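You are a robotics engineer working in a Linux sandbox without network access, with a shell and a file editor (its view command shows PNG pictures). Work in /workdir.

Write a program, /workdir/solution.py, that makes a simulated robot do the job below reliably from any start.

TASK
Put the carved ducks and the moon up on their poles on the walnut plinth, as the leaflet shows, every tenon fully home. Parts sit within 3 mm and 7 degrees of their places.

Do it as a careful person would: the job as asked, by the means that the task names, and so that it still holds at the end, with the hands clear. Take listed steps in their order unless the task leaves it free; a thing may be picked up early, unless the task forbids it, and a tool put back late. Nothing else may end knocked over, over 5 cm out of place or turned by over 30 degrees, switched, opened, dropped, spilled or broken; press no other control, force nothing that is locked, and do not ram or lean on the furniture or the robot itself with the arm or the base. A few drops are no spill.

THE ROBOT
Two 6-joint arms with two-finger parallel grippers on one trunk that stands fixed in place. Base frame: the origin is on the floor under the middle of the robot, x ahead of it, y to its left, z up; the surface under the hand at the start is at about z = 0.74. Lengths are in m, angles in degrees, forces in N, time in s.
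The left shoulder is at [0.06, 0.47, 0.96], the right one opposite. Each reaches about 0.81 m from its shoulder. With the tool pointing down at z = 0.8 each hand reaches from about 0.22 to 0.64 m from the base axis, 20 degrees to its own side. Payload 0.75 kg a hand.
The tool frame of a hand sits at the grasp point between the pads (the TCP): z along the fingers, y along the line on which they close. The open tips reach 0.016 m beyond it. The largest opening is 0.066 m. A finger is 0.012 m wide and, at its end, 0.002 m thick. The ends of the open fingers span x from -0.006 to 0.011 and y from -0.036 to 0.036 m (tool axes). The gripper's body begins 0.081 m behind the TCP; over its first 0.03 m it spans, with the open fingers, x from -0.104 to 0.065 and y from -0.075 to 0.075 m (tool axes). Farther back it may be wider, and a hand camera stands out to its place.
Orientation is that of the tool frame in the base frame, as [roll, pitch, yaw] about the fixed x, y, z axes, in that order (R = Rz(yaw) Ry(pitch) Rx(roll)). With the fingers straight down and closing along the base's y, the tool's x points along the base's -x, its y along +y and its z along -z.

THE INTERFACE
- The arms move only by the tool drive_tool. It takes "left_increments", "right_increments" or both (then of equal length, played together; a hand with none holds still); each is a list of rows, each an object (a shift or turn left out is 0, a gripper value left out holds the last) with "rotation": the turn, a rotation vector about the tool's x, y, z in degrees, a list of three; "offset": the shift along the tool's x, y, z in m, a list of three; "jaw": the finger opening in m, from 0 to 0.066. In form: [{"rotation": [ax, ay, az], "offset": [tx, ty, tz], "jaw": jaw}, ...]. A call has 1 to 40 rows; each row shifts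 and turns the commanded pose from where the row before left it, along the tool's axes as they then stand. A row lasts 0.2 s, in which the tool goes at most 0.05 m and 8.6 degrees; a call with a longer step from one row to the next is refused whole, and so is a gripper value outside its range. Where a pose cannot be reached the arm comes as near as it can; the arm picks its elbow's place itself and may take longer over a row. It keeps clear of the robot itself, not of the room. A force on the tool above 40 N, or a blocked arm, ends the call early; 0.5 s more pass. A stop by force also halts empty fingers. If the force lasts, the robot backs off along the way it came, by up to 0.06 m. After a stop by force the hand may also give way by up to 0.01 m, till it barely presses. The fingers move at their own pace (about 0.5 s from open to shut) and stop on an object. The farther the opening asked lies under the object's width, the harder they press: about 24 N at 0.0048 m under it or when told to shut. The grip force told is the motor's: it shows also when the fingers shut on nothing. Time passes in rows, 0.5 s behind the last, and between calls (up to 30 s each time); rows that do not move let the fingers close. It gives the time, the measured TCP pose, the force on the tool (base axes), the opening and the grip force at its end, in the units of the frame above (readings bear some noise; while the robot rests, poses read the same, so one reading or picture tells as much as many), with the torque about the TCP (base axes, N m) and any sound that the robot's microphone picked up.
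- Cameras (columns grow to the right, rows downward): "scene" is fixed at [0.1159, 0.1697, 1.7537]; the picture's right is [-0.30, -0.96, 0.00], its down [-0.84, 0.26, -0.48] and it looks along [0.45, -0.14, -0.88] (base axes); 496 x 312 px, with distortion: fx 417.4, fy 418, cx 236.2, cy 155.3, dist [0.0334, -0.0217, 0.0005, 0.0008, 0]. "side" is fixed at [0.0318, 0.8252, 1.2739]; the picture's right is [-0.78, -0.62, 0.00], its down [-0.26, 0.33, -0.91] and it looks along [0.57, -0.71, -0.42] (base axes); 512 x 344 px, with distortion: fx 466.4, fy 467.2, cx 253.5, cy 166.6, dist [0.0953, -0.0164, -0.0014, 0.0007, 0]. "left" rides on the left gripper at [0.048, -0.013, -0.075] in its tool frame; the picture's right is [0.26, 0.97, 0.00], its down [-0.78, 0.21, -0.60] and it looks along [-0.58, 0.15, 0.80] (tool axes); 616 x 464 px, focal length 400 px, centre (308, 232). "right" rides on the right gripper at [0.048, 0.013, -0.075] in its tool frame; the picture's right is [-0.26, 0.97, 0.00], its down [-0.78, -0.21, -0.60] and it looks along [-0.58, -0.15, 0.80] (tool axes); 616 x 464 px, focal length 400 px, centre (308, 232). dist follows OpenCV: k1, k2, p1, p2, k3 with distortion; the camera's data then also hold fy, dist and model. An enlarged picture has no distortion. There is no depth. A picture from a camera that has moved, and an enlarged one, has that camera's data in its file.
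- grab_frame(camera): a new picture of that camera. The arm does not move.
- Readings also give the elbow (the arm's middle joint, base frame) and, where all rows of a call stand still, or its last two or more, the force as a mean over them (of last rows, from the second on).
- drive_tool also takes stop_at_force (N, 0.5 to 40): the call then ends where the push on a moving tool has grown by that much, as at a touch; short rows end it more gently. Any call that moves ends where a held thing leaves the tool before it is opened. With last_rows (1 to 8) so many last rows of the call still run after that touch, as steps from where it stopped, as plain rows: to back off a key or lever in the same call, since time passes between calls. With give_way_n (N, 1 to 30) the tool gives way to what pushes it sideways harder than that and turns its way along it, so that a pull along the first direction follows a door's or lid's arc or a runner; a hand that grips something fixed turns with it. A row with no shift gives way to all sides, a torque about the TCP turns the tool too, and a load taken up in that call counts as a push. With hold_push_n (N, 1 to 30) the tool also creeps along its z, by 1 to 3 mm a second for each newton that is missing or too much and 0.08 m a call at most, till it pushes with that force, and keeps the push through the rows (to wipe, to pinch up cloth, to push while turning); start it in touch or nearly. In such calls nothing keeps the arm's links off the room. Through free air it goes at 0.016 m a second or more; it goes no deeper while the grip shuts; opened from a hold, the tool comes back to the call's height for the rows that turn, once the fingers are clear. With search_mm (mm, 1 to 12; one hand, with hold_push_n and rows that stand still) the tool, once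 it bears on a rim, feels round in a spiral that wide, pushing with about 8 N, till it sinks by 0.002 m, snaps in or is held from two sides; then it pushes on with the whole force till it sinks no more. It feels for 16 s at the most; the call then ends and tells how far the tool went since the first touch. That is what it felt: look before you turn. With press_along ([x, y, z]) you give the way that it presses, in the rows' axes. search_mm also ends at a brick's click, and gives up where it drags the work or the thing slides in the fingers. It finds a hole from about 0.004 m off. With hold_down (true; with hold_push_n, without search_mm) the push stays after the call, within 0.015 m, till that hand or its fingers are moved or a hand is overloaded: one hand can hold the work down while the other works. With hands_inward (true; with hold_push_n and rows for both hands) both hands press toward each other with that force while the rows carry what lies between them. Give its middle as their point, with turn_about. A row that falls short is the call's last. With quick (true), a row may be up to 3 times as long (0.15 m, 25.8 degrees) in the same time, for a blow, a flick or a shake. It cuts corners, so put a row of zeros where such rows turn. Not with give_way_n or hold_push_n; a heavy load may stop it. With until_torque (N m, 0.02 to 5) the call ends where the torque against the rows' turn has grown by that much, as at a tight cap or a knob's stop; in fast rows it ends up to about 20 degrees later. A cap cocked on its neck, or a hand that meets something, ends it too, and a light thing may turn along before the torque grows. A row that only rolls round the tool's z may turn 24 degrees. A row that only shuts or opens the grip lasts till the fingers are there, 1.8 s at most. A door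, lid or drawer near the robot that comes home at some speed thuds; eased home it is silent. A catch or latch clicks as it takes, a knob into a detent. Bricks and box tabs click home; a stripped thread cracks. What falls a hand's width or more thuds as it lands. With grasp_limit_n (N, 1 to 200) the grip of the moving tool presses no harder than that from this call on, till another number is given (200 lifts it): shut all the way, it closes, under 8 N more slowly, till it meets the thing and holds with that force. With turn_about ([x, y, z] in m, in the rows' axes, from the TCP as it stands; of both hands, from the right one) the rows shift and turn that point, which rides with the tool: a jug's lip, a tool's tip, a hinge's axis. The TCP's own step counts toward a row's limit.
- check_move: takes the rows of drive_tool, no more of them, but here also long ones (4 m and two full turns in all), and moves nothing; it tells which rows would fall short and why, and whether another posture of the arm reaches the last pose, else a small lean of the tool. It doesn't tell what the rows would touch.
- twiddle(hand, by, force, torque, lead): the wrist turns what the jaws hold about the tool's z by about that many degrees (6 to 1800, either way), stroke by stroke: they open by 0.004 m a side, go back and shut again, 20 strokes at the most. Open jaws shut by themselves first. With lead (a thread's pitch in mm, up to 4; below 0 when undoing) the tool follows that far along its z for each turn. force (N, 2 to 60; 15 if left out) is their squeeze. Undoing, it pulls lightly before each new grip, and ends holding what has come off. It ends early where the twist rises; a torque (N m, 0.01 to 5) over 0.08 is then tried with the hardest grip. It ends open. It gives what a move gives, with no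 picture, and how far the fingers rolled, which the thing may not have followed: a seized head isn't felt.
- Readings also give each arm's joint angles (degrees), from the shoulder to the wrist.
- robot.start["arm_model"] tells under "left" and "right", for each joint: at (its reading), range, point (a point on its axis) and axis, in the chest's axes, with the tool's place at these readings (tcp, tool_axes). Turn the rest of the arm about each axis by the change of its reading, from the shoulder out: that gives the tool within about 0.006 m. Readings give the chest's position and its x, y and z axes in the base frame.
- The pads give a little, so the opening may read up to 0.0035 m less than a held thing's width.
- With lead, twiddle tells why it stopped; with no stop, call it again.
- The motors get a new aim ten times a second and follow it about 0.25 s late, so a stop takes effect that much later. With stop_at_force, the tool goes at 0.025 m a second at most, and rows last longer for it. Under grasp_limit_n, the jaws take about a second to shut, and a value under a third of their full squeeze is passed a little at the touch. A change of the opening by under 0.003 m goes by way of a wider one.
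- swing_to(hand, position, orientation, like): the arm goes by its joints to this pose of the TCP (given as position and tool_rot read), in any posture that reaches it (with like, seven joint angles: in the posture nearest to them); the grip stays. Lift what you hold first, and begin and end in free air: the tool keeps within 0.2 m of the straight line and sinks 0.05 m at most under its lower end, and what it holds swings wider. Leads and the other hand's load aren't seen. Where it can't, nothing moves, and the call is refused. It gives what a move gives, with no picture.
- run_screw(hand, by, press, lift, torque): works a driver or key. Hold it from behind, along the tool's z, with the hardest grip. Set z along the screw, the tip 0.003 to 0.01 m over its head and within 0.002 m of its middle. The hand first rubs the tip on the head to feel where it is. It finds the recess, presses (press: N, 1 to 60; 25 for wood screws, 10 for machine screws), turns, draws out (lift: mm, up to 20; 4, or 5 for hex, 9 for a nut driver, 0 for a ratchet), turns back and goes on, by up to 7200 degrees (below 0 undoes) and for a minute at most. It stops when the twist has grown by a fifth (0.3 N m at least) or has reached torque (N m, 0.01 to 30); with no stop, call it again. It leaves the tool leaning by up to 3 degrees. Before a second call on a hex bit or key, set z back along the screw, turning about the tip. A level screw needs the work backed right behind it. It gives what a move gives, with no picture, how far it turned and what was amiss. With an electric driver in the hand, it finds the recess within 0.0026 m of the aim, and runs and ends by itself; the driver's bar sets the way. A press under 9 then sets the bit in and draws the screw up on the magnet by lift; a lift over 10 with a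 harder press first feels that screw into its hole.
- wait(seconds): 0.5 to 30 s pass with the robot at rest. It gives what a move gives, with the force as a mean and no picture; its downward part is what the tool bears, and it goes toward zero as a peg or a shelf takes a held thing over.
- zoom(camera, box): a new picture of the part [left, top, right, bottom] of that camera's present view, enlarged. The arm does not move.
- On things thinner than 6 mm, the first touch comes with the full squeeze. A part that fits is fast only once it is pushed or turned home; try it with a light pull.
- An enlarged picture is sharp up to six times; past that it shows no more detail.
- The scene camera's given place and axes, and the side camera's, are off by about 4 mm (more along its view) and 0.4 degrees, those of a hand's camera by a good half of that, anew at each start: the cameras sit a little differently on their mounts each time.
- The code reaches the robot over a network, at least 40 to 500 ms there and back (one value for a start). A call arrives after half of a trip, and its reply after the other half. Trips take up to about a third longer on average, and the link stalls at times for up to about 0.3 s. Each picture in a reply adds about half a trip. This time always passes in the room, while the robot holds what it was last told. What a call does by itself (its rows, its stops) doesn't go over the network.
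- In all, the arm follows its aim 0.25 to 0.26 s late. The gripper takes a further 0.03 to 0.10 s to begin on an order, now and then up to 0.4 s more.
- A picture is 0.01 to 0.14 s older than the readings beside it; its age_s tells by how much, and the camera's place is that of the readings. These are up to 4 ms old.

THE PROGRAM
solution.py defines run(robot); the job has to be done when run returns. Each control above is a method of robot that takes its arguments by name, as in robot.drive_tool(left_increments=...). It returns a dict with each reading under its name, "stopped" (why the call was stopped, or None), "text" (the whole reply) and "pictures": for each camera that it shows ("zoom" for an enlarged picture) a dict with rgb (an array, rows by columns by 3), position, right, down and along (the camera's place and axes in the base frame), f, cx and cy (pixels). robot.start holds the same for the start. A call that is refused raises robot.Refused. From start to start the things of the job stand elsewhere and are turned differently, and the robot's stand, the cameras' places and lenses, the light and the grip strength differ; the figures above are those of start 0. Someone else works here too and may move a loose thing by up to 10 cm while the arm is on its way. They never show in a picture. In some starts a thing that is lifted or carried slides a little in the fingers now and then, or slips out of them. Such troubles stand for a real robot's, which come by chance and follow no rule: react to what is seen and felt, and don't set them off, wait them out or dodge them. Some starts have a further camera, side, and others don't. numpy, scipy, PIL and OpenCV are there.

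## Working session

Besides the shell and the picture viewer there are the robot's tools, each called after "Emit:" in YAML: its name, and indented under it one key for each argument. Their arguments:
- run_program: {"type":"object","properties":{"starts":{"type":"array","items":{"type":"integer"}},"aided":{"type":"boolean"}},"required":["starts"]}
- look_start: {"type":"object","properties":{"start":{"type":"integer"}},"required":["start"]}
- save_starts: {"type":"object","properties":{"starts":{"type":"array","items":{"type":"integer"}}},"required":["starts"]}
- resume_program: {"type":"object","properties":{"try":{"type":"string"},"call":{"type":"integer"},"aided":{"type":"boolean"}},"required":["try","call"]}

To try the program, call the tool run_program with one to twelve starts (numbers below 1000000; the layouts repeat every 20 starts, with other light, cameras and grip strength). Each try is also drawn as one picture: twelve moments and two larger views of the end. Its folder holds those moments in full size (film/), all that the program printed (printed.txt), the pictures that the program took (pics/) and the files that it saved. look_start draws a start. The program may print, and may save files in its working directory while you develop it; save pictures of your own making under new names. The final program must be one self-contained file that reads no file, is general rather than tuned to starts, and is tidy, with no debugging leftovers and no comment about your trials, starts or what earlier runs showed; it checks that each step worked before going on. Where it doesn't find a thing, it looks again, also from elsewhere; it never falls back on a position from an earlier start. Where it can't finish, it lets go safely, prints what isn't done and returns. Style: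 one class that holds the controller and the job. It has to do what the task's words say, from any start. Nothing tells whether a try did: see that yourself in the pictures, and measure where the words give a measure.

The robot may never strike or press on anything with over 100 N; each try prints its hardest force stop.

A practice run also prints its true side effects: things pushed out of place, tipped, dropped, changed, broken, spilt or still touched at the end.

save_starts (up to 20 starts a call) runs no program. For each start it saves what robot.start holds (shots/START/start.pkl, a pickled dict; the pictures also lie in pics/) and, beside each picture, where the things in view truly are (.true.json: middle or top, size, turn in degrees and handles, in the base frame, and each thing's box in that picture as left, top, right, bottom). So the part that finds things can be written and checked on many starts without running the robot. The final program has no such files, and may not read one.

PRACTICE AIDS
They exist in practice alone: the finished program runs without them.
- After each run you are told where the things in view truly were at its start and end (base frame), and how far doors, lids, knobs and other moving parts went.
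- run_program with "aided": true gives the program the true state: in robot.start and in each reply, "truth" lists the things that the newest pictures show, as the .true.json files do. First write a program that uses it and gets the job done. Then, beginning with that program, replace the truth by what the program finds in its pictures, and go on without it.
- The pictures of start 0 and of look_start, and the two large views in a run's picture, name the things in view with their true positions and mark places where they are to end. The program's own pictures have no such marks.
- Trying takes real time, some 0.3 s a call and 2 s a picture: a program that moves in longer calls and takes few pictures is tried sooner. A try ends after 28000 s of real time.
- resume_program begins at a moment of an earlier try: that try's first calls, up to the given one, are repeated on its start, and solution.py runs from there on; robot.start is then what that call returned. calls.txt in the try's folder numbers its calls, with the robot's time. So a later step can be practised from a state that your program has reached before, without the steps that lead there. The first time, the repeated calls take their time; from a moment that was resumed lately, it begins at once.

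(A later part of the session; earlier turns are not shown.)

```bash
cd /workdir && cat src/a_*.py src/b_*.py
```

```text
"""Puts the carved ducks and the moon up on their poles on the walnut plinth.

Edge models of all things are fitted to the camera pictures.  One Kalman filter joins these fits
and so follows the things, the cameras, the arms' joint errors and each part's seat in the fingers.
"""
from contextlib import suppress
from functools import lru_cache
from itertools import product
from types import SimpleNamespace as Record

import cv2
import numpy as np
from numpy.lib.stride_tricks import sliding_window_view
from scipy.optimize import linear_sum_assignment
from scipy.spatial import ConvexHull
from scipy.spatial.transform import Rotation

MM = 0.001
DEG = np.pi / 180
UP = np.array([0.0, 0.0, 1.0])
TABLE_HEIGHT = 0.74


# ---------------------------------------------------------------- rigid motions

def turn(vector):
    return cv2.Rodrigues(np.asarray(vector, float))[0]


def turn_of(matrix):
    return Rotation.from_matrix(matrix[:3, :3]).as_rotvec()


def pose(rotation=None, position=(0, 0, 0)):
    matrix = np.eye(4)
    if rotation is not None:
        matrix[:3, :3] = rotation
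    matrix[:3, 3] = position
    return matrix


def spot(x=0, y=0, z=0, yaw=0):
    """An upright pose, given in millimetres and degrees."""
    return pose(turn(UP * yaw * DEG), np.array([x, y, z]) * MM)


def inverse(matrix):
    return pose(matrix[:3, :3].T, -matrix[:3, :3].T @ matrix[:3, 3])


def carry(matrix, points):
    return np.asarray(points) @ matrix[:3, :3].T + matrix[:3, 3]


def nudge(twist):
    return pose(turn(twist[3:]), twist[:3])


def twist_of(matrix):
    return np.r_[matrix[:3, 3], turn_of(matrix)]


def shifted(matrix, offset):
    return pose(matrix[:3, :3], matrix[:3, 3] + offset)


def adjoint(matrix):
    rotation, result = matrix[:3, :3], np.zeros((6, 6))
    result[:3, :3] = result[3:, 3:] = rotation
    result[:3, 3:] = np.cross(matrix[:3, 3], rotation.T).T
    return result


def spread(millimetres, degrees):
    """The covariance of a pose; each argument is one deviation or one for each axis."""
    return np.diag(np.r_[np.ones(3) * millimetres * MM, np.ones(3) * degrees * DEG] ** 2)


def unit(vectors):
    return vectors / (np.linalg.norm(vectors, axis=-1, keepdims=True) + 1e-12)


def line(start, end, step=0.02, swing=5 * DEG):
    """The poses along the straight way from start (left out) to end."""
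    shift, rotation = end[:3, 3] - start[:3, 3], turn_of(inverse(start) @ end)
    count = int(np.ceil(max(np.linalg.norm(shift) / step, np.linalg.norm(rotation) / swing, 1e-6)))
    return [pose(start[:3, :3] @ turn(rotation * share), start[:3, 3] + shift * share)
            for share in np.arange(1, count + 1) / count]


def attitude(heading, tilt, lean=0, roll=0):
    """Fingers tilted from straight down toward a heading, with the camera on their underside."""
    return (turn(UP * heading * DEG) @ turn([0, np.pi - tilt * DEG, 0])
            @ turn([lean * DEG, 0, 0]) @ turn(UP * roll * DEG))


# ---------------------------------------------------------------- the arms

HANDS = {'left': -1, 'right': 1}
OTHER = {'left': 'right', 'right': 'left'}
UPPER_ARM, ELBOW_BEND, FOREARM, HAND_LENGTH = np.hypot(0.3, 0.06), np.arctan2(0.06, 0.3), 0.3, 0.2
JOINT_RANGE = np.array([[-175, 175], [-104, 70], [2, 178], [-175, 175], [-105, 126], [-175, 175]]) * DEG
OPEN = 0.066


def shoulder_of(hand):
    return np.array([0.06, -0.47 * HANDS[hand], 0.96])


def arm_links(hand, joints):
    """The poses of upper arm, forearm and tool, and the joints' axes as twists."""
    side, pitch = HANDS[hand], np.array([0.0, 1.0, 0.0])
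    waist = turn(UP * side * joints[0])
    upper = pose(waist @ turn(pitch * (joints[1] + ELBOW_BEND)), shoulder_of(hand))
    fore = pose(waist @ turn(pitch * (joints[1] + joints[2])) @ turn(UP * side * joints[3]),
                carry(upper, UP * UPPER_ARM))
    wrist = carry(fore, UP * FOREARM)
    rotation = fore[:3, :3] @ turn(pitch * joints[4]) @ turn(UP * side * joints[5])
    axes = np.array([UP * side, waist[:, 1], waist[:, 1], fore[:3, 2] * side, fore[:3, 1], rotation[:, 2] * side])
    points = np.array([upper[:3, 3], upper[:3, 3], fore[:3, 3], wrist, wrist, wrist])
    return Record(upper=upper, fore=fore, tool=pose(rotation, wrist + rotation[:, 2] * HAND_LENGTH),
                  axes=np.c_[np.cross(points, axes), axes].T)


def posture(hand, tool):
    """The joint angles that bring the hand to this pose with the wrist bent the usual way, or None."""
    side, wrist = HANDS[hand], carry(tool, -UP * HAND_LENGTH) - shoulder_of(hand)
    cosine = (wrist @ wrist - UPPER_ARM ** 2 - FOREARM ** 2) / (2 * UPPER_ARM * FOREARM)
    if abs(cosine) >= 1:
        return None
    heading, bend = np.arctan2(wrist[1], wrist[0]), np.arccos(cosine)
    rise = (np.arctan2(np.hypot(wrist[0], wrist[1]), wrist[2])
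            - np.arctan2(FOREARM * np.sin(bend), UPPER_ARM + FOREARM * cosine))
    rest = (turn(UP * heading) @ turn([0, rise + bend, 0])).T @ tool[:3, :3]
    joints = np.array([side * heading, rise - ELBOW_BEND, bend + ELBOW_BEND, side * np.arctan2(rest[1, 2], rest[0, 2]),
                       np.arccos(np.clip(rest[2, 2], -1, 1)), side * np.arctan2(rest[2, 1], -rest[2, 0])])
    return joints if np.all((joints > JOINT_RANGE[:, 0]) & (joints < JOINT_RANGE[:, 1])) else None


def ease_of(joints):
    """About in degrees, how far an arm is from being stretched out, from its stops and from a straight wrist."""
    stops = np.minimum(joints - JOINT_RANGE[:, 0], JOINT_RANGE[:, 1] - joints) / DEG
    return min(*(stops - [8, 2, 8, 8, 8, 8]) * [1, 2, 1, 1, 1, 1], (joints[2] - ELBOW_BEND) / DEG - 14,
               joints[4] / DEG - 14)


def camera_pose(picture):
    left, _, right = np.linalg.svd(np.c_[picture['right'], picture['down'], picture['along']])
    return pose(left @ right, picture['position'])


# ---------------------------------------------------------------- shapes (drawn in millimetres)

def shape(solids, outlines=(), step=3.0, crease=35):
    """Convex solids and lines on level faces, cut into short edges that know their two faces."""
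    solids = [np.asarray(points, float) * MM for points in solids]
    planes, edges = [], []
    for owner, points in enumerate(solids):
        hull = ConvexHull(points)
        faces = hull.equations
        planes.append(faces[np.unique(np.round(faces * [1, 1, 1, 100], 3), axis=0, return_index=True)[1]])
        edges += [(*points[np.delete(hull.simplices[i], k)], faces[i, :3], faces[j, :3], owner)
                  for i, near in enumerate(hull.neighbors) for k, j in enumerate(near)
                  if j > i and faces[i, :3] @ faces[j, :3] < 0.9999]
    for points, facing in outlines:
        edges += [(a * MM, b * MM, UP * facing, UP * facing, -1) for a, b in zip(points, np.roll(points, 1, 0))]
    start, end, first, second, owners = map(np.array, zip(*edges))
    counts = np.maximum(np.round(np.linalg.norm(end - start, axis=1) / (step * MM)), 1).astype(int)
    index = np.repeat(np.arange(len(edges)), counts)
    span = ((end - start) / counts[:, None])[index]
    middle = start[index] + span * np.concatenate([np.arange(count) + 0.5 for count in counts])[:, None]
    first, second, owners = first[index], second[index], owners[index]
    keep = np.ones(len(index), bool)
    for face, other in ((first, second), (second, first)):
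        probe = middle + unit(face * (face * other).sum(1)[:, None] - other) * 0.6 * MM + face * 0.1 * MM
        for owner, faces in enumerate(planes):
            keep &= (depth_to(faces, probe) > 0) | (owners == owner) | (owners < 0)
    corners = np.vstack(solids)
    *centres, centre = [(points.min(0) + points.max(0)) / 2 for points in solids + [corners]]
    return Record(middle=middle[keep], span=span[keep], first=first[keep], second=second[keep],
                  crease=crease * DEG, drawn=owners[keep] < 0, planes=planes, corners=corners, points=np.r_[middle[keep], corners],
                  centre=centre, radius=np.linalg.norm(corners - centre, axis=1).max(), centres=np.array(centres),
                  radii=np.array([np.linalg.norm(p - c, axis=1).max() for p, c in zip(solids, centres)]))


def depth_to(planes, points):
    """How far points lie outside a convex solid, at the least; negative inside."""
    return (points @ planes[:, :3].T + planes[:, 3]).max(1)


def hidden_by(form, eye, points, margin):
    """Which points the shape hides from the eye; all in the shape's frame."""
    rays = eye - points
    lengths = np.linalg.norm(rays, axis=1)
    rays = rays / lengths[:, None]
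    offsets = form.centres[:, None] - points
    along = np.clip((offsets * rays).sum(2), 0, lengths)
    near = np.linalg.norm(offsets - along[..., None] * rays, axis=2) < form.radii[:, None] + margin
    hidden = np.zeros(len(points), bool)
    for planes, chosen in zip(form.planes, near):
        if chosen.any():
            rate = rays[chosen] @ planes[:, :3].T + 1e-12
            reach = (margin - points[chosen] @ planes[:, :3].T - planes[:, 3]) / rate
            enter = np.maximum(np.where(rate < 0, reach, -9).max(1), 0)
            leave = np.minimum(np.where(rate > 0, reach, 9).min(1), lengths[chosen])
            hidden[chosen] |= leave - enter > 0.8 * MM
    return hidden


def gap_between(ones, others, most=0.03):
    """The free room between two lists of shapes with their poses, counted up to the given length."""
    middles = [np.array([carry(where, form.centre) for form, where in side]) for side in (ones, others)]
    apart = (np.linalg.norm(middles[0][:, None] - middles[1], axis=2) - [form.radius for form, _ in others]).T
    for k, i in zip(*np.nonzero(apart - [form.radius for form, _ in ones] < most)):
        into = inverse(others[k][1]) @ ones[i][1]
        for a, b, into in ((ones[i][0], others[k][0], into), (others[k][0], ones[i][0], inverse(into))):
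            centres = carry(into, a.centres)
            near = [planes for planes in b.planes if (depth_to(planes, centres) - a.radii).min() < most]
            if not near:
                break
            points = carry(into, a.points)
            most = min(most, *(depth_to(planes, points).min() for planes in near))
    return most


def prism(outline, *heights):
    return np.array([[x, y, z] for z in heights for x, y in outline], float)


def oblong(half_x, half_y, x=0, y=0):
    return np.array([[-half_x, -half_y], [half_x, -half_y], [half_x, half_y], [-half_x, half_y]]) + [x, y]


def box(xs, ys, zs):
    return np.array(list(product(xs, ys, zs)), float)


def tenon(half, root, tip, x=0):
    shank = tip - 2 * np.sign(tip - root)
    return np.r_[prism(oblong(half, half, x), root, shank), prism(oblong(half - 1.5, half - 1.5, x), tip)]


PLINTH_TOP, RACK_TOP, RAIL_TOP, MAT_TOP = 37, 25, 23, 9
POLE_TENON, HEAD_TENON = 14, 12
HOLES = {'back left': (-115, 35), 'back middle': (0, 35), 'back right': (115, 35),
         'front left': (-72, -29), 'front right': (72, -29)}
POLE_LENGTHS = {'shortest pole': 45, 'short pole': 70, 'middle pole': 95, 'long pole': 120, 'longest pole': 145}
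RACK_SLOTS = list(product((-65, 0, 65), (-50, 50)))
BOARD_ROWS = (-96, -32, 32, 96)
BODY_MORTISE = 8.0
NECK_SEAT = (28.8, 0, 28.1)


def plinth_shape():
    rim = np.array([[-133.8, 64.2], [129.4, 64.2], [147.4, 55.1], [152.2, 8.8], [139.1, -32.6], [99.9, -56.0],
                    [0.6, -63.8], [-93.6, -58.1], [-138.0, -35.8], [-152.0, 1.7], [-149.1, 53.7]])
    inward = unit(np.roll(rim, -1, 0) - rim)[:, ::-1] * [1, -1]
    mitre = inward + np.roll(inward, 1, 0)
    top = rim + 1.4 * mitre / (mitre * inward).sum(1)[:, None]
    return shape([np.r_[prism(rim, 0, PLINTH_TOP - 0.8), prism(top, PLINTH_TOP)]],
                 [(prism(oblong(5.15, 5.15, *hole), PLINTH_TOP), 1) for hole in HOLES.values()], step=7)


def rack_shape():
    return shape([prism(oblong(95, 80), 0, 8)] + [prism(oblong(85, 16, 0, y), 8, RACK_TOP) for y in (-50, 50)],
                 [(prism(oblong(92, 77), MAT_TOP), 1)], step=7)


def board_shape():
    return shape([prism(oblong(100, 127.5), 0, 8), prism(oblong(16, 115, 50), 8, RAIL_TOP)],
                 [(prism(oblong(97, 124.5), MAT_TOP), 1)], step=7)


def clutter_shapes():
    """The room that is left to other things: beside the board, beside the rack and behind the plinth."""
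    return {'board': shape([np.r_[box((112, 320), (-100, 150), (0, 25)), box((160, 280), (0, 130), [145])]], step=15),
            'rack': shape([box((-330, -135), (-160, 100), (0, 55))], step=15),
            'plinth': shape([np.r_[box((-380, 120), (160, 350), [0]), box((-380, 120), (260, 350), [280])]], step=25)}


def pole_shape(length):
    section = [(sx * x, sy * y) for sx, sy in product((-1, 1), repeat=2) for x, y in ((8, 5.5), (5.5, 8))]
    return shape([prism(section, 0, length), tenon(5, 0, -POLE_TENON), tenon(5, length, length + POLE_TENON)])


def moon_shape():
    radius, half, centre = 25.75, 8.8, 23.25
    foot = np.arccos(centre / radius)
    return shape([[(r * np.sin(angle), side * y, centre - r * np.cos(angle) if 0 < k < 26 else 0)
                   for k, angle in enumerate(np.linspace(foot, 2 * np.pi - foot, 27))
                   for side in (-1, 1) for r, y in ((radius - 2.3, half), (radius, half - 1.45))]],
                 [(prism(oblong(5.15, 5.15), 0), -1)])


def body_shape():
    """The breast points along x; the origin is the middle of the underside."""
    ribs = [(45.7, 12.7, 23.0, 5.0), (38.7, 7.2, 28.3, 11.2), (30.8, 3.0, 29.5, 14.1), (18.7, 0, 29.4, 15.6),
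            (1.4, 0, 28.3, 15.5), (-11.3, 0.6, 27.0, 14.0), (-23.8, 8.4, 26.4, 10.9), (-36.0, 21.4, 31.5, 6.0),
            (-45.3, 33.6, 37.0, 2.0)]
    section = [(0.37, 1), (0.8, 0.9), (1, 0.39), (1, -0.52), (0.78, -0.99), (0.4, -1)]
    rings = [[(x, side * y * half, (low + high + z * (high - low)) / 2) for y, z in section for side in (-1, 1)]
             for x, low, high, half in ribs]
    return shape([np.vstack(rings[:-2]), np.vstack(rings[-3:-1]), np.vstack(rings[-2:])],
                 [(prism(oblong(4.15, 4.15, NECK_SEAT[0]), NECK_SEAT[2]), 1),
                  (prism(oblong(5.15, 5.15, BODY_MORTISE), 0), -1)], crease=55)


def head_shape():
    """The beak points along x; the origin is the root of the tenon."""
    def ring(corners, fullness):
        angles = np.arange(corners) * 2 * np.pi / corners
        return zip(*(np.sign(v) * np.abs(v) ** fullness for v in np.round([np.cos(angles), np.sin(angles)], 9)))

    neck = [[(x + 6.8 * c, 6.8 * s, z) for c, s in ring(8, 0.94)] for x, z in ((0, 0), (-2.9, 14.5), (-3.2, 34))]
    skull = [(-12.3, 38.8, 3.0, 3.6), (-6.9, 38.7, 7.4, 8.8), (3.0, 39.8, 7.6, 9.8), (11.9, 40.2, 4.9, 6.4)]
    beak = [(12.0, 39.5, 5.4, 3.1), (23.1, 41.6, 3.7, 2.0), (32.9, 44.7, 2.4, 1.4)]
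    lofts = [[(x, s * half, z + c * height) for x, z, half, height in ribs for c, s in ring(12, 0.85)]
             for ribs in (skull, beak)]
    return shape([neck[0] + neck[1], neck[1] + neck[2], *lofts, tenon(4, 0, -HEAD_TENON)], crease=55)


@lru_cache(maxsize=None)
def finger_shape(opening):
    wedge = [(-1.2, 0.1, 16), (8.55, 0.1, 16), (-1.2, 2, 16), (8.55, 2, 16),
             (-22, 5.75, -45), (25.5, 5.75, -45), (-18, 28, -45), (21.3, 28, -45)]
    return shape([(np.array(wedge) + [0, opening / 2, 0]) * [1, side, 1] for side in (-1, 1)])


@lru_cache(maxsize=None)
def knuckle_shape(opening):
    profile = [(-24, -45), (-24, -68), (22, -68), (31, -56), (31, -47), (24, -41)]
    return shape([[(x, side * (opening / 2 + y), z) for x, z in profile for y in (5.5, 30)] for side in (-1, 1)],
                 step=8)


def wrist_shape(hand):
    barrel = [(42 * np.cos(angle), 42 * np.sin(angle)) for angle in np.arange(8) * np.pi / 4]
    return shape([np.r_[box((-16, 22), (-75, 75), [-66]), box((-24, 33), (-75, 75), [-92])],
                  box((-35, 30), (-20, 20), (-130, -82)), box((-110, -30), (-21, 21), (-135, -92)),
                  box((40, 69), np.array([-11, 11]) + 13 * HANDS[hand], (-92, -68)), prism(barrel, -125, -225)],
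                 step=10)


# ---------------------------------------------------------------- the kinds of parts, and how to hold them

TILTS = range(-180, 180, 15)
PAD = np.array([0.0035, 0, 0.009])
SPARE = 0.012
BACK_OFF = 0.035
LIFT = 0.032
BOARD_AT_HAND = 0.465


def grip(point, rotation, width, cost, depth=6):
    """The tool's pose in a part's frame, with the middle of the pads on a point of the part."""
    return Record(pose=pose(rotation, (np.array(point) - rotation @ [3.5, 0, depth]) * MM), width=width * MM,
                  point=point, cost=cost, fits=None)


def backed(tool, distance=BACK_OFF):
    return shifted(tool, -tool[:3, 2] * distance)


def cheapest(ways):
    return sorted((way for way in ways if way.cost < np.inf), key=lambda way: way.cost)


def about_x(degrees):
    return turn([degrees * DEG, 0, 0])


def part_kind(form, grips, twins, joint):
    """A part with its grips, its symmetries, the length of its joint and the poses in which it may lie."""
    faces, lying = ConvexHull(form.corners).equations, []
    heights = -faces[:, :3] @ form.middle.mean(0) - faces[:, 3]
    for face in faces[np.argsort(heights)[:np.sum(heights < 1.3 * heights.min())]]:
        if all(face[:3] @ twin[:3, :3] @ other[:3] < 0.88 for other, twin in product(lying, twins)):
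            lying.append(face)
    rests = [pose(Rotation.align_vectors([-UP], [face[:3]])[0].as_matrix(), -UP * face[3]) for face in lying]
    return Record(form=form, grips=grips, twins=twins, joint=joint * MM,
                  rests=[shifted(rest, carry(rest, form.centre) * [-1, -1, 0]) for rest in rests])


def pole_kind(length):
    grips = [grip((0, 0, z), attitude(heading, tilt), *((19, 0.6) if heading % 90 else (16, 0)))
             for z, heading, tilt in product(np.linspace(10, length - 10, length // 18 + 1), range(0, 360, 45), TILTS)]
    grips += [grip((0, 0, length * share), attitude(heading, tilt), 19 if heading % 90 else 16, 1.5, 12)
              for share, heading, tilt in product((0.3, 0.5, 0.7), range(0, 360, 45), TILTS)]
    twins = [spot(yaw=yaw) @ flip for yaw in range(0, 360, 90)
             for flip in (pose(), pose(about_x(180), UP * length * MM))]
    return part_kind(pole_shape(length), grips, twins, POLE_TENON)


def moon_kind():
    grips = [grip((0, 0, 23), attitude(heading, tilt), 17.6, 0.03 * depth, depth)
             for heading, tilt, depth in product((0, 180), TILTS, (8, 16))]
    grips += [grip((0, 0, 23.2), turn([0, across * DEG, 0]) @ attitude(heading, tilt), 51, 2, 11)
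              for across, heading, tilt in product((-50, -25, 0, 25, 50), (90, 270), TILTS)]
    return part_kind(moon_shape(), grips, [pose(), spot(yaw=180)], POLE_TENON)


def body_kind():
    grips = [grip((x, 0, z), about_x(90) @ attitude(heading, tilt), 28, 0.8, 10)
             for (x, z), heading, tilt in product(((-10, 13.7), (26, 15.4)), (0, 180), TILTS)]
    grips += [grip((x, 0, 14), attitude(heading, tilt), 31, abs(x - 10) / 25, 8)
              for x, heading, tilt in product((3, 10, 17), (0, 180), TILTS)]
    grips += [grip((9, 0, 14), about_x(lean) @ attitude(heading, tilt), 33, 2.5, 9)
              for lean, heading, tilt in product((-67, -45, -23, 23, 45, 67), (0, 180), TILTS)]
    return part_kind(body_shape(), grips, [pose()], POLE_TENON)


def head_kind():
    grips = [grip((x, 0, z), attitude(heading, tilt), 13, cost, depth)
             for (x, z, cost, depth), heading, tilt
             in product(((-2.4, 12, 0, 8), (-3, 18, 0, 8), (-3, 24, 0, 8), (-3, 22, 1.5, 12.5)),
                        np.arange(22.5, 360, 45), TILTS)]
    grips += [grip((-1, 0, 39.5), about_x(lean) @ attitude(heading, tilt), 15, 0.5, 9)
              for lean, heading, tilt in product((-13, 0, 13), (0, 180), TILTS)]
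    return part_kind(head_shape(), grips, [pose()], HEAD_TENON)


def board_kind():
    grips = [grip((50, end * 107, 19), attitude(heading, tilt), 32, 0, 10)
             for end, heading, tilt in product((-1, 1), (90, 270), TILTS)]
    return Record(form=board_shape(), grips=grips)


def on_plinth(hole):
    return 'plinth', spot(*HOLES[hole], PLINTH_TOP)


def on_pole(pole, yaw, mortise=BODY_MORTISE):
    return pole, spot(z=POLE_LENGTHS[pole], yaw=yaw) @ spot(-mortise)


BASES = {'plinth': plinth_shape, 'board': board_shape, 'rack': rack_shape}
WOODS = {'black': (-0.6, -0.3, -0.3), 'walnut': (-0.3, 0.1, 0), 'cherry': (0.15, 0.45, 0.4), 'pale': (0.7, -0.25, -0.1)}
LEAFLET = [
    {'middle pole': on_plinth('back right'), 'longest pole': on_plinth('back middle'),
     'long pole': on_plinth('back left')},
    {'pale body': on_pole('middle pole', 180), 'moon': on_pole('longest pole', 0, 0),
     'walnut body': on_pole('long pole', 0)},
    {'short pole': on_plinth('front right'), 'shortest pole': on_plinth('front left')},
    {'black body': on_pole('short pole', 180), 'cherry body': on_pole('shortest pole', 0)},
    {f'{wood} head': (f'{wood} body', spot(*NECK_SEAT)) for wood in reversed(WOODS)}]
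SEATS = {name: seat for step in LEAFLET for name, seat in step.items()}
```

```bash
cd /workdir && cat src/c_*.py src/d_*.py
```

```text
# ---------------------------------------------------------------- edges in pictures

def view_of(camera, picture):
    """A picture as brightness and two colour contrasts, all logarithmic so that shade matters little."""
    light = np.log(cv2.GaussianBlur(picture['rgb'].astype(np.float32), (0, 0), 0.7) + 12)
    mix = np.array([[1 / 3, 1.5, 0.75], [1 / 3, -1.5, 0.75], [1 / 3, 0, -1.5]], np.float32)
    return Record(camera=camera, tones=light @ mix, f=picture['f'], centre=np.array([picture['cx'], picture['cy']]),
                  size=np.array(picture['rgb'].shape[1::-1]), maps={}, focus=None)


def project(view, points):
    return view.f * points[..., :2] / np.maximum(points[..., 2:], 0.01) + view.centre


def outline_of(form, relative, view):
    """The edges of a shape that would show in a view, given its pose in the camera's frame."""
    toward = unit(inverse(relative)[:3, 3] - form.middle)
    one, two = (form.first * toward).sum(1), (form.second * toward).sum(1)
    rim = one * two < 0
    sharp = form.drawn | ((form.first * form.second).sum(1) < np.cos(form.crease))
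    points = carry(relative, form.middle)
    pixels = project(view, points)
    chosen = np.nonzero((rim | (sharp & (np.minimum(one, two) > 0.1))) & (points[:, 2] > 0.03)
                        & np.all((pixels > 4) & (pixels < view.size - 5), axis=1))[0]
    local, points, pixels, drawn = form.middle[chosen], points[chosen], pixels[chosen], form.drawn[chosen]
    outward = unit(form.first + form.second)[chosen]
    span = (project(view, carry(relative, local + 0.01 * form.span[chosen])) - pixels) * 100
    normal = unit(span)[:, ::-1] * [1, -1]
    normal *= np.where(((project(view, carry(relative, local + outward * 1e-4)) - pixels) * normal).sum(1) < 0,
                       -1, 1)[:, None]
    length = np.linalg.norm(span, axis=1)
    return Record(local=local, pixels=pixels, span=span, normal=normal, points=points, rim=rim[chosen],
                  scale=view.f / points[:, 2], lifted=local + outward * np.where(drawn, 2, 0.15)[:, None] * MM,
                  weight=np.minimum(length / 10, 1) * np.where(rim[chosen] | drawn, 1, 0.4))


def some_of(edges, chosen):
    return Record(**{key: value[chosen] for key, value in vars(edges).items()})


def pixel_rates(edges, relative, directions):
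    """How fast the edges move along picture directions with a twist of their shape."""
    slope = (directions * edges.points[:, :2]).sum(1) / edges.points[:, 2]
    rate = (np.c_[directions, -slope] * edges.scale[:, None]) @ relative[:3, :3]
    return np.c_[rate, np.cross(edges.local, rate)]


def steps_near(view, edges, reach):
    """The offsets and strengths of the four clearest steps of tone across each edge."""
    offsets = np.arange(-reach - 1.5, reach + 1.51, 0.5)
    across = edges.pixels[:, None] + edges.normal[:, None] * offsets[:, None]
    profile = 0
    for share in (-0.4, -0.2, 0, 0.2, 0.4):
        where = (across + share * edges.span[:, None]).astype(np.float32)
        profile = profile + cv2.remap(view.tones, where, None, cv2.INTER_LINEAR, borderMode=cv2.BORDER_REPLICATE) / 5
    step = np.linalg.norm(profile[:, 4:] - profile[:, :-4], axis=2)
    before, here, after = step[:, :-2], step[:, 1:-1], step[:, 2:]
    peak = np.where((here >= before) & (here > after), here, 0)
    exact = offsets[3:-3] + np.clip((before - after) / np.minimum(before - 2 * here + after, -1e-6), -1, 1) / 4
    best = np.argsort(-peak, axis=1)[:, :4]
    strength = np.take_along_axis(peak, best, 1)
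    strength = np.clip((strength - 0.03) / 0.15, 0, 1) * np.sqrt(strength / (strength[:, :1] + 1e-9))
    return np.take_along_axis(exact, best, 1), strength


def edge_maps(view, shrink):
    """For eight directions, how much better than chance an edge fits at each place of the shrunk picture."""
    if shrink not in view.maps:
        tones = cv2.resize(view.tones, None, fx=1 / shrink, fy=1 / shrink, interpolation=cv2.INTER_AREA)
        across, down = cv2.Sobel(tones, -1, 1, 0) / 4, cv2.Sobel(tones, -1, 0, 1) / 4
        size = np.sqrt((across ** 2 + down ** 2).sum(2)) + 1e-6
        focus = 1 if view.focus is None else cv2.resize(view.focus, tones.shape[1::-1], interpolation=cv2.INTER_AREA)
        maps = []
        for angle in np.arange(8) * np.pi / 8:
            part = np.linalg.norm(across * np.cos(angle) + down * np.sin(angle), axis=2)
            fit = (focus * np.minimum(part / 0.25, 1) * (part / size) ** 8).astype(np.float32)
            maps.append(cv2.GaussianBlur(cv2.dilate(fit, np.ones((3, 3))), (0, 0), 1.0))
        view.maps[shrink] = np.array(maps) - 0.8 * cv2.GaussianBlur(np.mean(maps, 0), (0, 0), 4)
    return view.maps[shrink]


def shift_scores(view, shrink, pixels, normals, weights, reach):
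    """The mean fit of edges for each shift of up to reach cells."""
    key = (shrink, reach)
    if key not in view.maps:
        padded = np.pad(edge_maps(view, shrink), ((0, 0), (reach, reach), (reach, reach)))
        view.maps[key] = sliding_window_view(padded, (2 * reach + 1,) * 2, axis=(1, 2))
    windows = view.maps[key]
    columns, rows = np.clip(np.round((pixels + 0.5) / shrink - 0.5), 0, np.array(windows.shape[2:0:-1]) - 1).T
    direction = np.round(np.arctan2(normals[:, 1], normals[:, 0]) * 8 / np.pi).astype(int) % 8
    return np.tensordot((weights / weights.sum()).astype(np.float32),
                        windows[direction, rows.astype(int), columns.astype(int)], 1)


class Setback(Exception):
    """A step did not work."""


JOINT_PLAY = np.array([0.3, 0.4, 0.5, 0.7, 0.7, 0.7]) * DEG
FRICTION = np.array([0.3, 0.7, 0.35, 0.2, 0.15, 0.05]) * DEG
SAG = np.array([0, -0.3, -0.15, 0, 0, 0]) * DEG
SEEN, FAIR, SURE, CLEAR = 0.45, 0.52, 0.64, 0.72
AWAY = 9.0


class DuckJob:
    """The controller and the job."""

    def __init__(self, robot):
        self.robot = robot
        self.reply = robot.start
        self.frames = {}
        self.state, self.cov = np.zeros(0), np.zeros((0, 0))
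        self.chance, self.whim = np.random.default_rng(0), 0
        self.lenses = {camera: view_of(camera, picture) for camera, picture in robot.start['pictures'].items()}
        self.fixed = [camera for camera in self.lenses if camera not in HANDS]
        self.wrists = {hand: wrist_shape(hand) for hand in HANDS}
        self.link = shape([box((-38, 38), (-42, 42), (-30, 320))], step=20)
        self.slab = shape([box((-400, 900), (-900, 900), (-50, 0))], step=300)
        self.trunk = shape([box((-150, 110), (-200, 200), (700, 1700)), box((-50, 130), (-560, 560), (700, 980))], step=200)
        self.fences, self.views, self.slots, self.tones, self.board_drawn = [], [], {}, {}, np.zeros(3)
        self.kinds = {name: pole_kind(length) for name, length in POLE_LENGTHS.items()}
        self.kinds |= {'moon': moon_kind(), 'board': board_kind()}
        for piece, kind in (('body', body_kind()), ('head', head_kind())):
            self.kinds |= {f'{wood} {piece}': kind for wood in WOODS}
        self.angles = {hand: self.joints(hand) for hand in HANDS}
        self.aim = {hand: self.angles[hand] + SAG for hand in HANDS}
        self.add('table', None, pose(None, UP * TABLE_HEIGHT), spread([0, 0, 2], 0))
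        for camera, picture in robot.start['pictures'].items():
            if camera in HANDS:
                self.add(f'{camera} offsets', None, pose(), np.eye(6) * (2.3 * DEG) ** 2)
                self.add(f'{camera} play', None, pose(), np.diag(JOINT_PLAY ** 2))
                self.add(camera, None, pose(), spread(0, 0))
                self.add(f'{camera} camera', camera, inverse(self.reading(camera)) @ camera_pose(picture),
                         spread([1.4, 1.4, 3], 0.25))
            else:
                self.add(f'{camera} camera', None, camera_pose(picture), spread([3, 3, 6], 0.35))
        for name in (*BASES, *SEATS):
            self.add(name, 'table', spot(z=AWAY / MM), spread(0, 0), BASES[name]() if name in BASES else self.kinds[name].form)

    # ------------------------------------------------------------ the filter: a tree of uncertain frames

    def add(self, name, parent, base, cov, form=None):
        size = len(self.state)
        self.frames[name] = Record(parent=parent, base=base, form=form, at=slice(size, size + 6))
        self.state, self.cov = np.r_[self.state, np.zeros(6)], np.pad(self.cov, (0, 6))
        self.cov[size:, size:] = cov

    def reset(self, name, parent, base, cov):
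        """Forgets what was known about where a thing is."""
        frame = self.frames[name]
        frame.parent, frame.base = parent, base
        self.state[frame.at], self.cov[frame.at], self.cov[:, frame.at] = 0, 0, 0
        self.cov[frame.at, frame.at] = cov

    def loosen(self, name, millimetres, degrees, about=None):
        """Adds doubt along the thing's own axes, or along those of another pose."""
        at = self.frames[name].at
        into = np.eye(6) if about is None else adjoint(inverse(self.place(name)) @ about)
        self.cov[at, at] += into @ spread(millimetres, degrees) @ into.T

    def attach(self, name, parent):
        """From now on the thing goes with this parent."""
        frame, change = self.frames[name], np.eye(len(self.state))
        change[frame.at] = self.rates_between(name, parent, self.state)
        frame.base, frame.parent = inverse(self.place(parent)) @ self.place(name), parent
        self.state[frame.at], self.cov = 0, change @ self.cov @ change.T

    def reading(self, hand):
        rotation = Rotation.from_euler('xyz', self.reply[f'{hand}_tool_rot'], degrees=True)
        return pose(rotation.as_matrix(), self.reply[f'{hand}_position'])

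    def joints(self, hand):
        """The joint readings, made finer by the reading of the tool's pose."""
        rough = np.delete(self.reply[f'{hand}_joint angles'], 2) * DEG
        links = arm_links(hand, rough)
        rates = adjoint(inverse(links.tool)) @ links.axes
        trust = np.r_[[1 / (0.05 * MM)] * 3, [1 / (0.03 * DEG)] * 3]
        miss = twist_of(inverse(links.tool) @ self.reading(hand))
        return rough + np.linalg.lstsq(np.r_[rates * trust[:, None], np.eye(6) / (0.05 * DEG)],
                                       np.r_[miss * trust, np.zeros(6)], rcond=None)[0]

    def joint_error(self, hand, state):
        return state[self.frames[f'{hand} offsets'].at] + state[self.frames[f'{hand} play'].at]

    def arm(self, hand, state):
        return arm_links(hand, self.angles[hand] + self.joint_error(hand, state))

    def place(self, name, state=None):
        """The pose of a frame in the base frame."""
        if name is None:
            return pose()
        state, frame = self.state if state is None else state, self.frames[name]
        below = self.arm(name, state).tool if name in HANDS else self.place(frame.parent, state)
        return below @ frame.base @ nudge(state[frame.at])

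    def rates(self, name, state):
        """The twist of a frame, in the base frame, for each change of the state."""
        if name is None:
            return np.zeros((6, len(state)))
        rates = self.rates(self.frames[name].parent, state)
        if name in HANDS:
            rates[:, self.frames[f'{name} offsets'].at] = self.arm(name, state).axes
            rates[:, self.frames[f'{name} play'].at] = self.arm(name, state).axes
        rates[:, self.frames[name].at] = adjoint(self.place(name, state))
        return rates

    def rates_between(self, name, other, state):
        return adjoint(inverse(self.place(name, state))) @ (self.rates(name, state) - self.rates(other, state))

    def doubt(self, name, other):
        """The covariance of a frame's pose against another, along its own axes."""
        rates = self.rates_between(name, other, self.state)
        return rates @ self.cov @ rates.T

    def take_in(self, reply):
        """Keeps the readings; the farther an arm has gone, the less is known of its play."""
        self.reply = reply
        for hand in HANDS:
            before, self.angles[hand] = self.angles[hand], self.joints(hand)
            gone = np.abs(self.angles[hand] - before)
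            kept = np.exp(-(gone.sum() / (150 * DEG) + 0.1 * np.minimum(gone / DEG, 1)))
            at = self.frames[f'{hand} play'].at
            self.state[at] *= kept
            self.cov[at] *= kept[:, None]
            self.cov[:, at] *= kept
            self.cov[at, at] += np.diag((1 - kept ** 2) * JOINT_PLAY ** 2)
        return reply

    def things(self):
        return [name for name, frame in self.frames.items() if frame.form]

    def holder(self, name):
        """The hand that carries a thing, or None."""
        return name if name is None or name in HANDS else self.holder(self.frames[name].parent)

    def held(self, hand):
        return next((name for name in self.things() if self.frames[name].parent == hand), None)

    def base_of(self, name):
        """The thing on the table, or in a hand, that this one stands on."""
        parent = self.frames[name].parent
        return name if parent == 'table' or parent in HANDS else self.base_of(parent)

    def is_seated(self, name):
        return name in SEATS and self.frames[name].parent == SEATS[name][0]

    def middle(self, name):
        return carry(self.place(name), self.frames[name].form.centre)

    def opening(self, hand):
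        return self.reply[f'{hand}_grip_width']

    # ------------------------------------------------------------ seeing

    def screens(self, camera, state):
        """All that may hide an edge from a camera, as shape, pose and margin."""
        found = [(self.frames[name].form, self.place(name, state), 0) for name in self.things()]
        for hand in HANDS:
            links, width = self.arm(hand, state), round(self.opening(hand) / MM * 2) / 2
            found += [(finger_shape(width), links.tool, (0.5 if hand == camera else 1.5) * MM),
                      (knuckle_shape(width), links.tool, 1.5 * MM)]
            if hand != camera:
                found += [(self.wrists[hand], links.tool, 6 * MM), (self.link, links.fore, 0),
                          (self.link, links.upper, 0)]
        return found

    def edges_of(self, view, names, state, least=3):
        """The visible edges of some things; a hand's name stands for its fingertips."""
        camera = self.place(f'{view.camera} camera', state)
        found, places = {}, {name: self.place(name, state) for name in names}
        for name in names:
            form = finger_shape(round(self.opening(name) / MM, 1)) if name in HANDS else self.frames[name].form
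            edges = outline_of(form, inverse(camera) @ places[name], view)
            found[name] = some_of(edges, edges.rim & (edges.local[:, 2] > -0.025)) if name in HANDS else edges
        points = np.vstack([carry(places[name], found[name].lifted) for name in names])
        shown = np.ones(len(points), bool)
        for form, where, margin in [] if view.camera in names else self.screens(view.camera, state):
            back = inverse(where)
            shown[shown] = ~hidden_by(form, carry(back, camera[:3, 3]), carry(back, points[shown]), margin)
        parts = np.split(shown, np.cumsum([len(found[name].weight) for name in names]))
        found = {name: some_of(found[name], part) for name, part in zip(names, parts)}
        return {name: edges for name, edges in found.items() if edges.weight.sum() > least}

    def guesses(self, view, names, count=3):
        """States, within what the filter allows, at which the things' edges meet the picture's best."""
        camera, found = f'{view.camera} camera', self.edges_of(view, names, self.state)
        if not found:
            return []
        anchor = max(found, key=lambda name: found[name].weight.sum())
        relative = inverse(self.place(camera)) @ self.place(anchor)
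        edges = Record(**{key: np.concatenate([vars(part)[key] for part in found.values()])
                          for key in vars(found[anchor])})
        edges = some_of(edges, np.argsort(-edges.weight * self.chance.uniform(0.3, 1, len(edges.weight)))[:220])
        edges.local = carry(inverse(relative), edges.points)
        rates = self.rates_between(anchor, camera, self.state)
        cov = rates @ self.cov @ rates.T + spread(0.02, 0.02)
        moves = np.stack([pixel_rates(edges, relative, np.tile(way, (len(edges.weight), 1))) for way in np.eye(2)], 1)
        shift = moves.mean(0)
        shift_cov = shift @ cov @ shift.T
        widest = 3.5 * np.sqrt(np.linalg.eigvalsh(shift_cov)[-1])
        gain = cov @ shift.T @ np.linalg.inv(shift_cov)
        rest = cov - gain @ shift @ cov
        warp = np.sqrt(max(np.einsum('nai,ij,naj->', moves, rest, moves) / len(moves), 0))
        if widest < 3 and warp < 1:
            return [self.state]
        shrink = int(np.clip(max(widest / 30, warp / 4) + 0.5, 1, 4))
        reach = int(min(widest / shrink + 2, 50))
        cells = np.moveaxis(np.mgrid[-reach:reach + 1, -reach:reach + 1][::-1], 0, 2) * shrink
        penalty = 0.004 * np.einsum('yxi,ij,yxj->yx', cells, np.linalg.inv(shift_cov + np.eye(2)), cells)
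        draws = self.chance.multivariate_normal(np.zeros(6), rest, int(np.clip(8 * (warp / shrink) ** 2, 1, 150)),
                                                check_valid='ignore')
        draws[0] = 0
        ranked = []
        for twist in draws:
            pixels = project(view, carry(relative @ nudge(twist), edges.local))
            scores = shift_scores(view, shrink, pixels, edges.normal, edges.weight, reach) - penalty
            for _ in range(2):
                row, column = np.unravel_index(scores.argmax(), scores.shape)
                ranked.append((scores[row, column], twist + gain @ cells[row, column], pixels + cells[row, column]))
                scores[max(row - 4, 0):row + 5, max(column - 4, 0):column + 5] = -1
        ranked.sort(key=lambda entry: -entry[0])
        picked = []
        for score, twist, pixels in ranked:
            if len(picked) < count and score > 0.75 * ranked[0][0] and all(
                    np.abs(pixels - other).mean() > 2 * shrink for _, other in picked):
                picked.append((twist, pixels))
        return [self.state + self.cov @ rates.T @ np.linalg.solve(cov, twist) for twist, _ in picked]

    def refine(self, view, names, state, widths=(4, 2, 1, 0.6)):
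        """The filter's update by one picture, found by drawing the edges ever closer to its steps."""
        camera, size = f'{view.camera} camera', len(state)
        information, fit, pulled = np.zeros((size, size)), {}, np.zeros(size)
        for width in widths:
            terms, start = {}, state
            for name, edges in self.edges_of(view, names, state).items():
                relative = inverse(self.place(camera, state)) @ self.place(name, state)
                sigma = np.hypot(width, 0.15 * MM * np.median(edges.scale))
                terms[name] = (edges, sigma, np.c_[pixel_rates(edges, relative, edges.normal), edges.rim],
                               self.rates_between(name, camera, state), *steps_near(view, edges, int(3 * sigma + 3)))
            swell = dict.fromkeys(terms, 0.0)
            for _ in range(4):
                information, pull, fit = np.zeros((size, size)), np.zeros(size), {}
                for name, (edges, sigma, slopes, rates, offsets, strengths) in terms.items():
                    miss = offsets - (slopes @ np.r_[rates @ (state - start), swell[name]])[:, None]
                    likely = strengths * np.exp(-0.5 * (miss / sigma) ** 2)
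                    total = likely.sum(1)
                    matched = edges.weight * total / (total + 0.1)
                    fit[name] = Record(seen=edges.weight.sum(), share=matched.sum() / edges.weight.sum())
                    weighted = slopes.T * matched / (2 * sigma ** 2)
                    normal, right = weighted @ slopes, weighted @ ((likely * offsets).sum(1) / (total + 1e-12))
                    normal[6, 6] += 1 / (0.2 ** 2 + (0.06 * MM * np.median(edges.scale)) ** 2)
                    reduced = normal[:6, :6] - np.outer(normal[6, :6], normal[6, :6]) / normal[6, 6]
                    soften = np.linalg.inv(np.eye(6) + reduced @ spread(0.08, 0.08))
                    swell[name] = (right[6] - normal[6, :6] @ rates @ (state - start)) / normal[6, 6]
                    information += rates.T @ soften @ reduced @ rates
                    pull += rates.T @ soften @ (right[:6] - normal[6, :6] * right[6] / normal[6, 6])
                pulled = np.linalg.solve(np.eye(size) + information @ self.cov,
                                         pull + information @ (start - self.state))
                state = self.state + self.cov @ pulled
        seen = sum(part.seen for part in fit.values())
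        share = sum(part.seen * part.share for part in fit.values()) / max(seen, 1)
        return Record(state=state, information=information, fit=fit, share=share,
                      score=(share - 0.3) * seen - 0.25 * pulled @ self.cov @ pulled)

    def measure(self, view, names):
        """Updates the filter with things that move together; tells how well each one in view fits."""
        tries = [self.refine(view, names, state) for state in self.guesses(view, names)]
        if not tries:
            return {}
        best = max(tries, key=lambda result: result.score)
        good = [name for name, part in best.fit.items() if part.share > SEEN]
        if good and best.score > 0:
            final = self.refine(view, good, best.state, (0.6,))
            cov = np.linalg.solve(np.eye(len(self.state)) + self.cov @ final.information, self.cov)
            self.state, self.cov = final.state, (cov + cov.T) / 2
        return {name: part.share * (best.score > 0) for name, part in best.fit.items()}

    def study(self, view):
        """Measures all that a picture shows: first what stands, then what the hands carry."""
        shares = {}
        for holder in (None, *HANDS):
            names = [name for name in self.things() if self.holder(name) == holder]
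            shares.update(self.measure(view, names) if names else {})
        return shares

    def picture(self, camera, around=None, radius=0.1):
        """A new view, enlarged as far as a ball around a point allows."""
        lens = self.lenses[camera]
        corner, size = np.zeros(2), lens.size
        if around is not None:
            point = carry(inverse(self.place(f'{camera} camera')), around)
            size = lens.size * np.clip(2 * radius * lens.f / max(point[2], 0.03) / lens.size[1], 1 / 6, 1)
            corner = np.clip(project(lens, point) - size / 2, 0, lens.size - size)
        reply = self.robot.zoom(camera=camera, box=[int(value) for value in np.r_[corner, corner + size]])
        return view_of(camera, reply['pictures']['zoom'])
```

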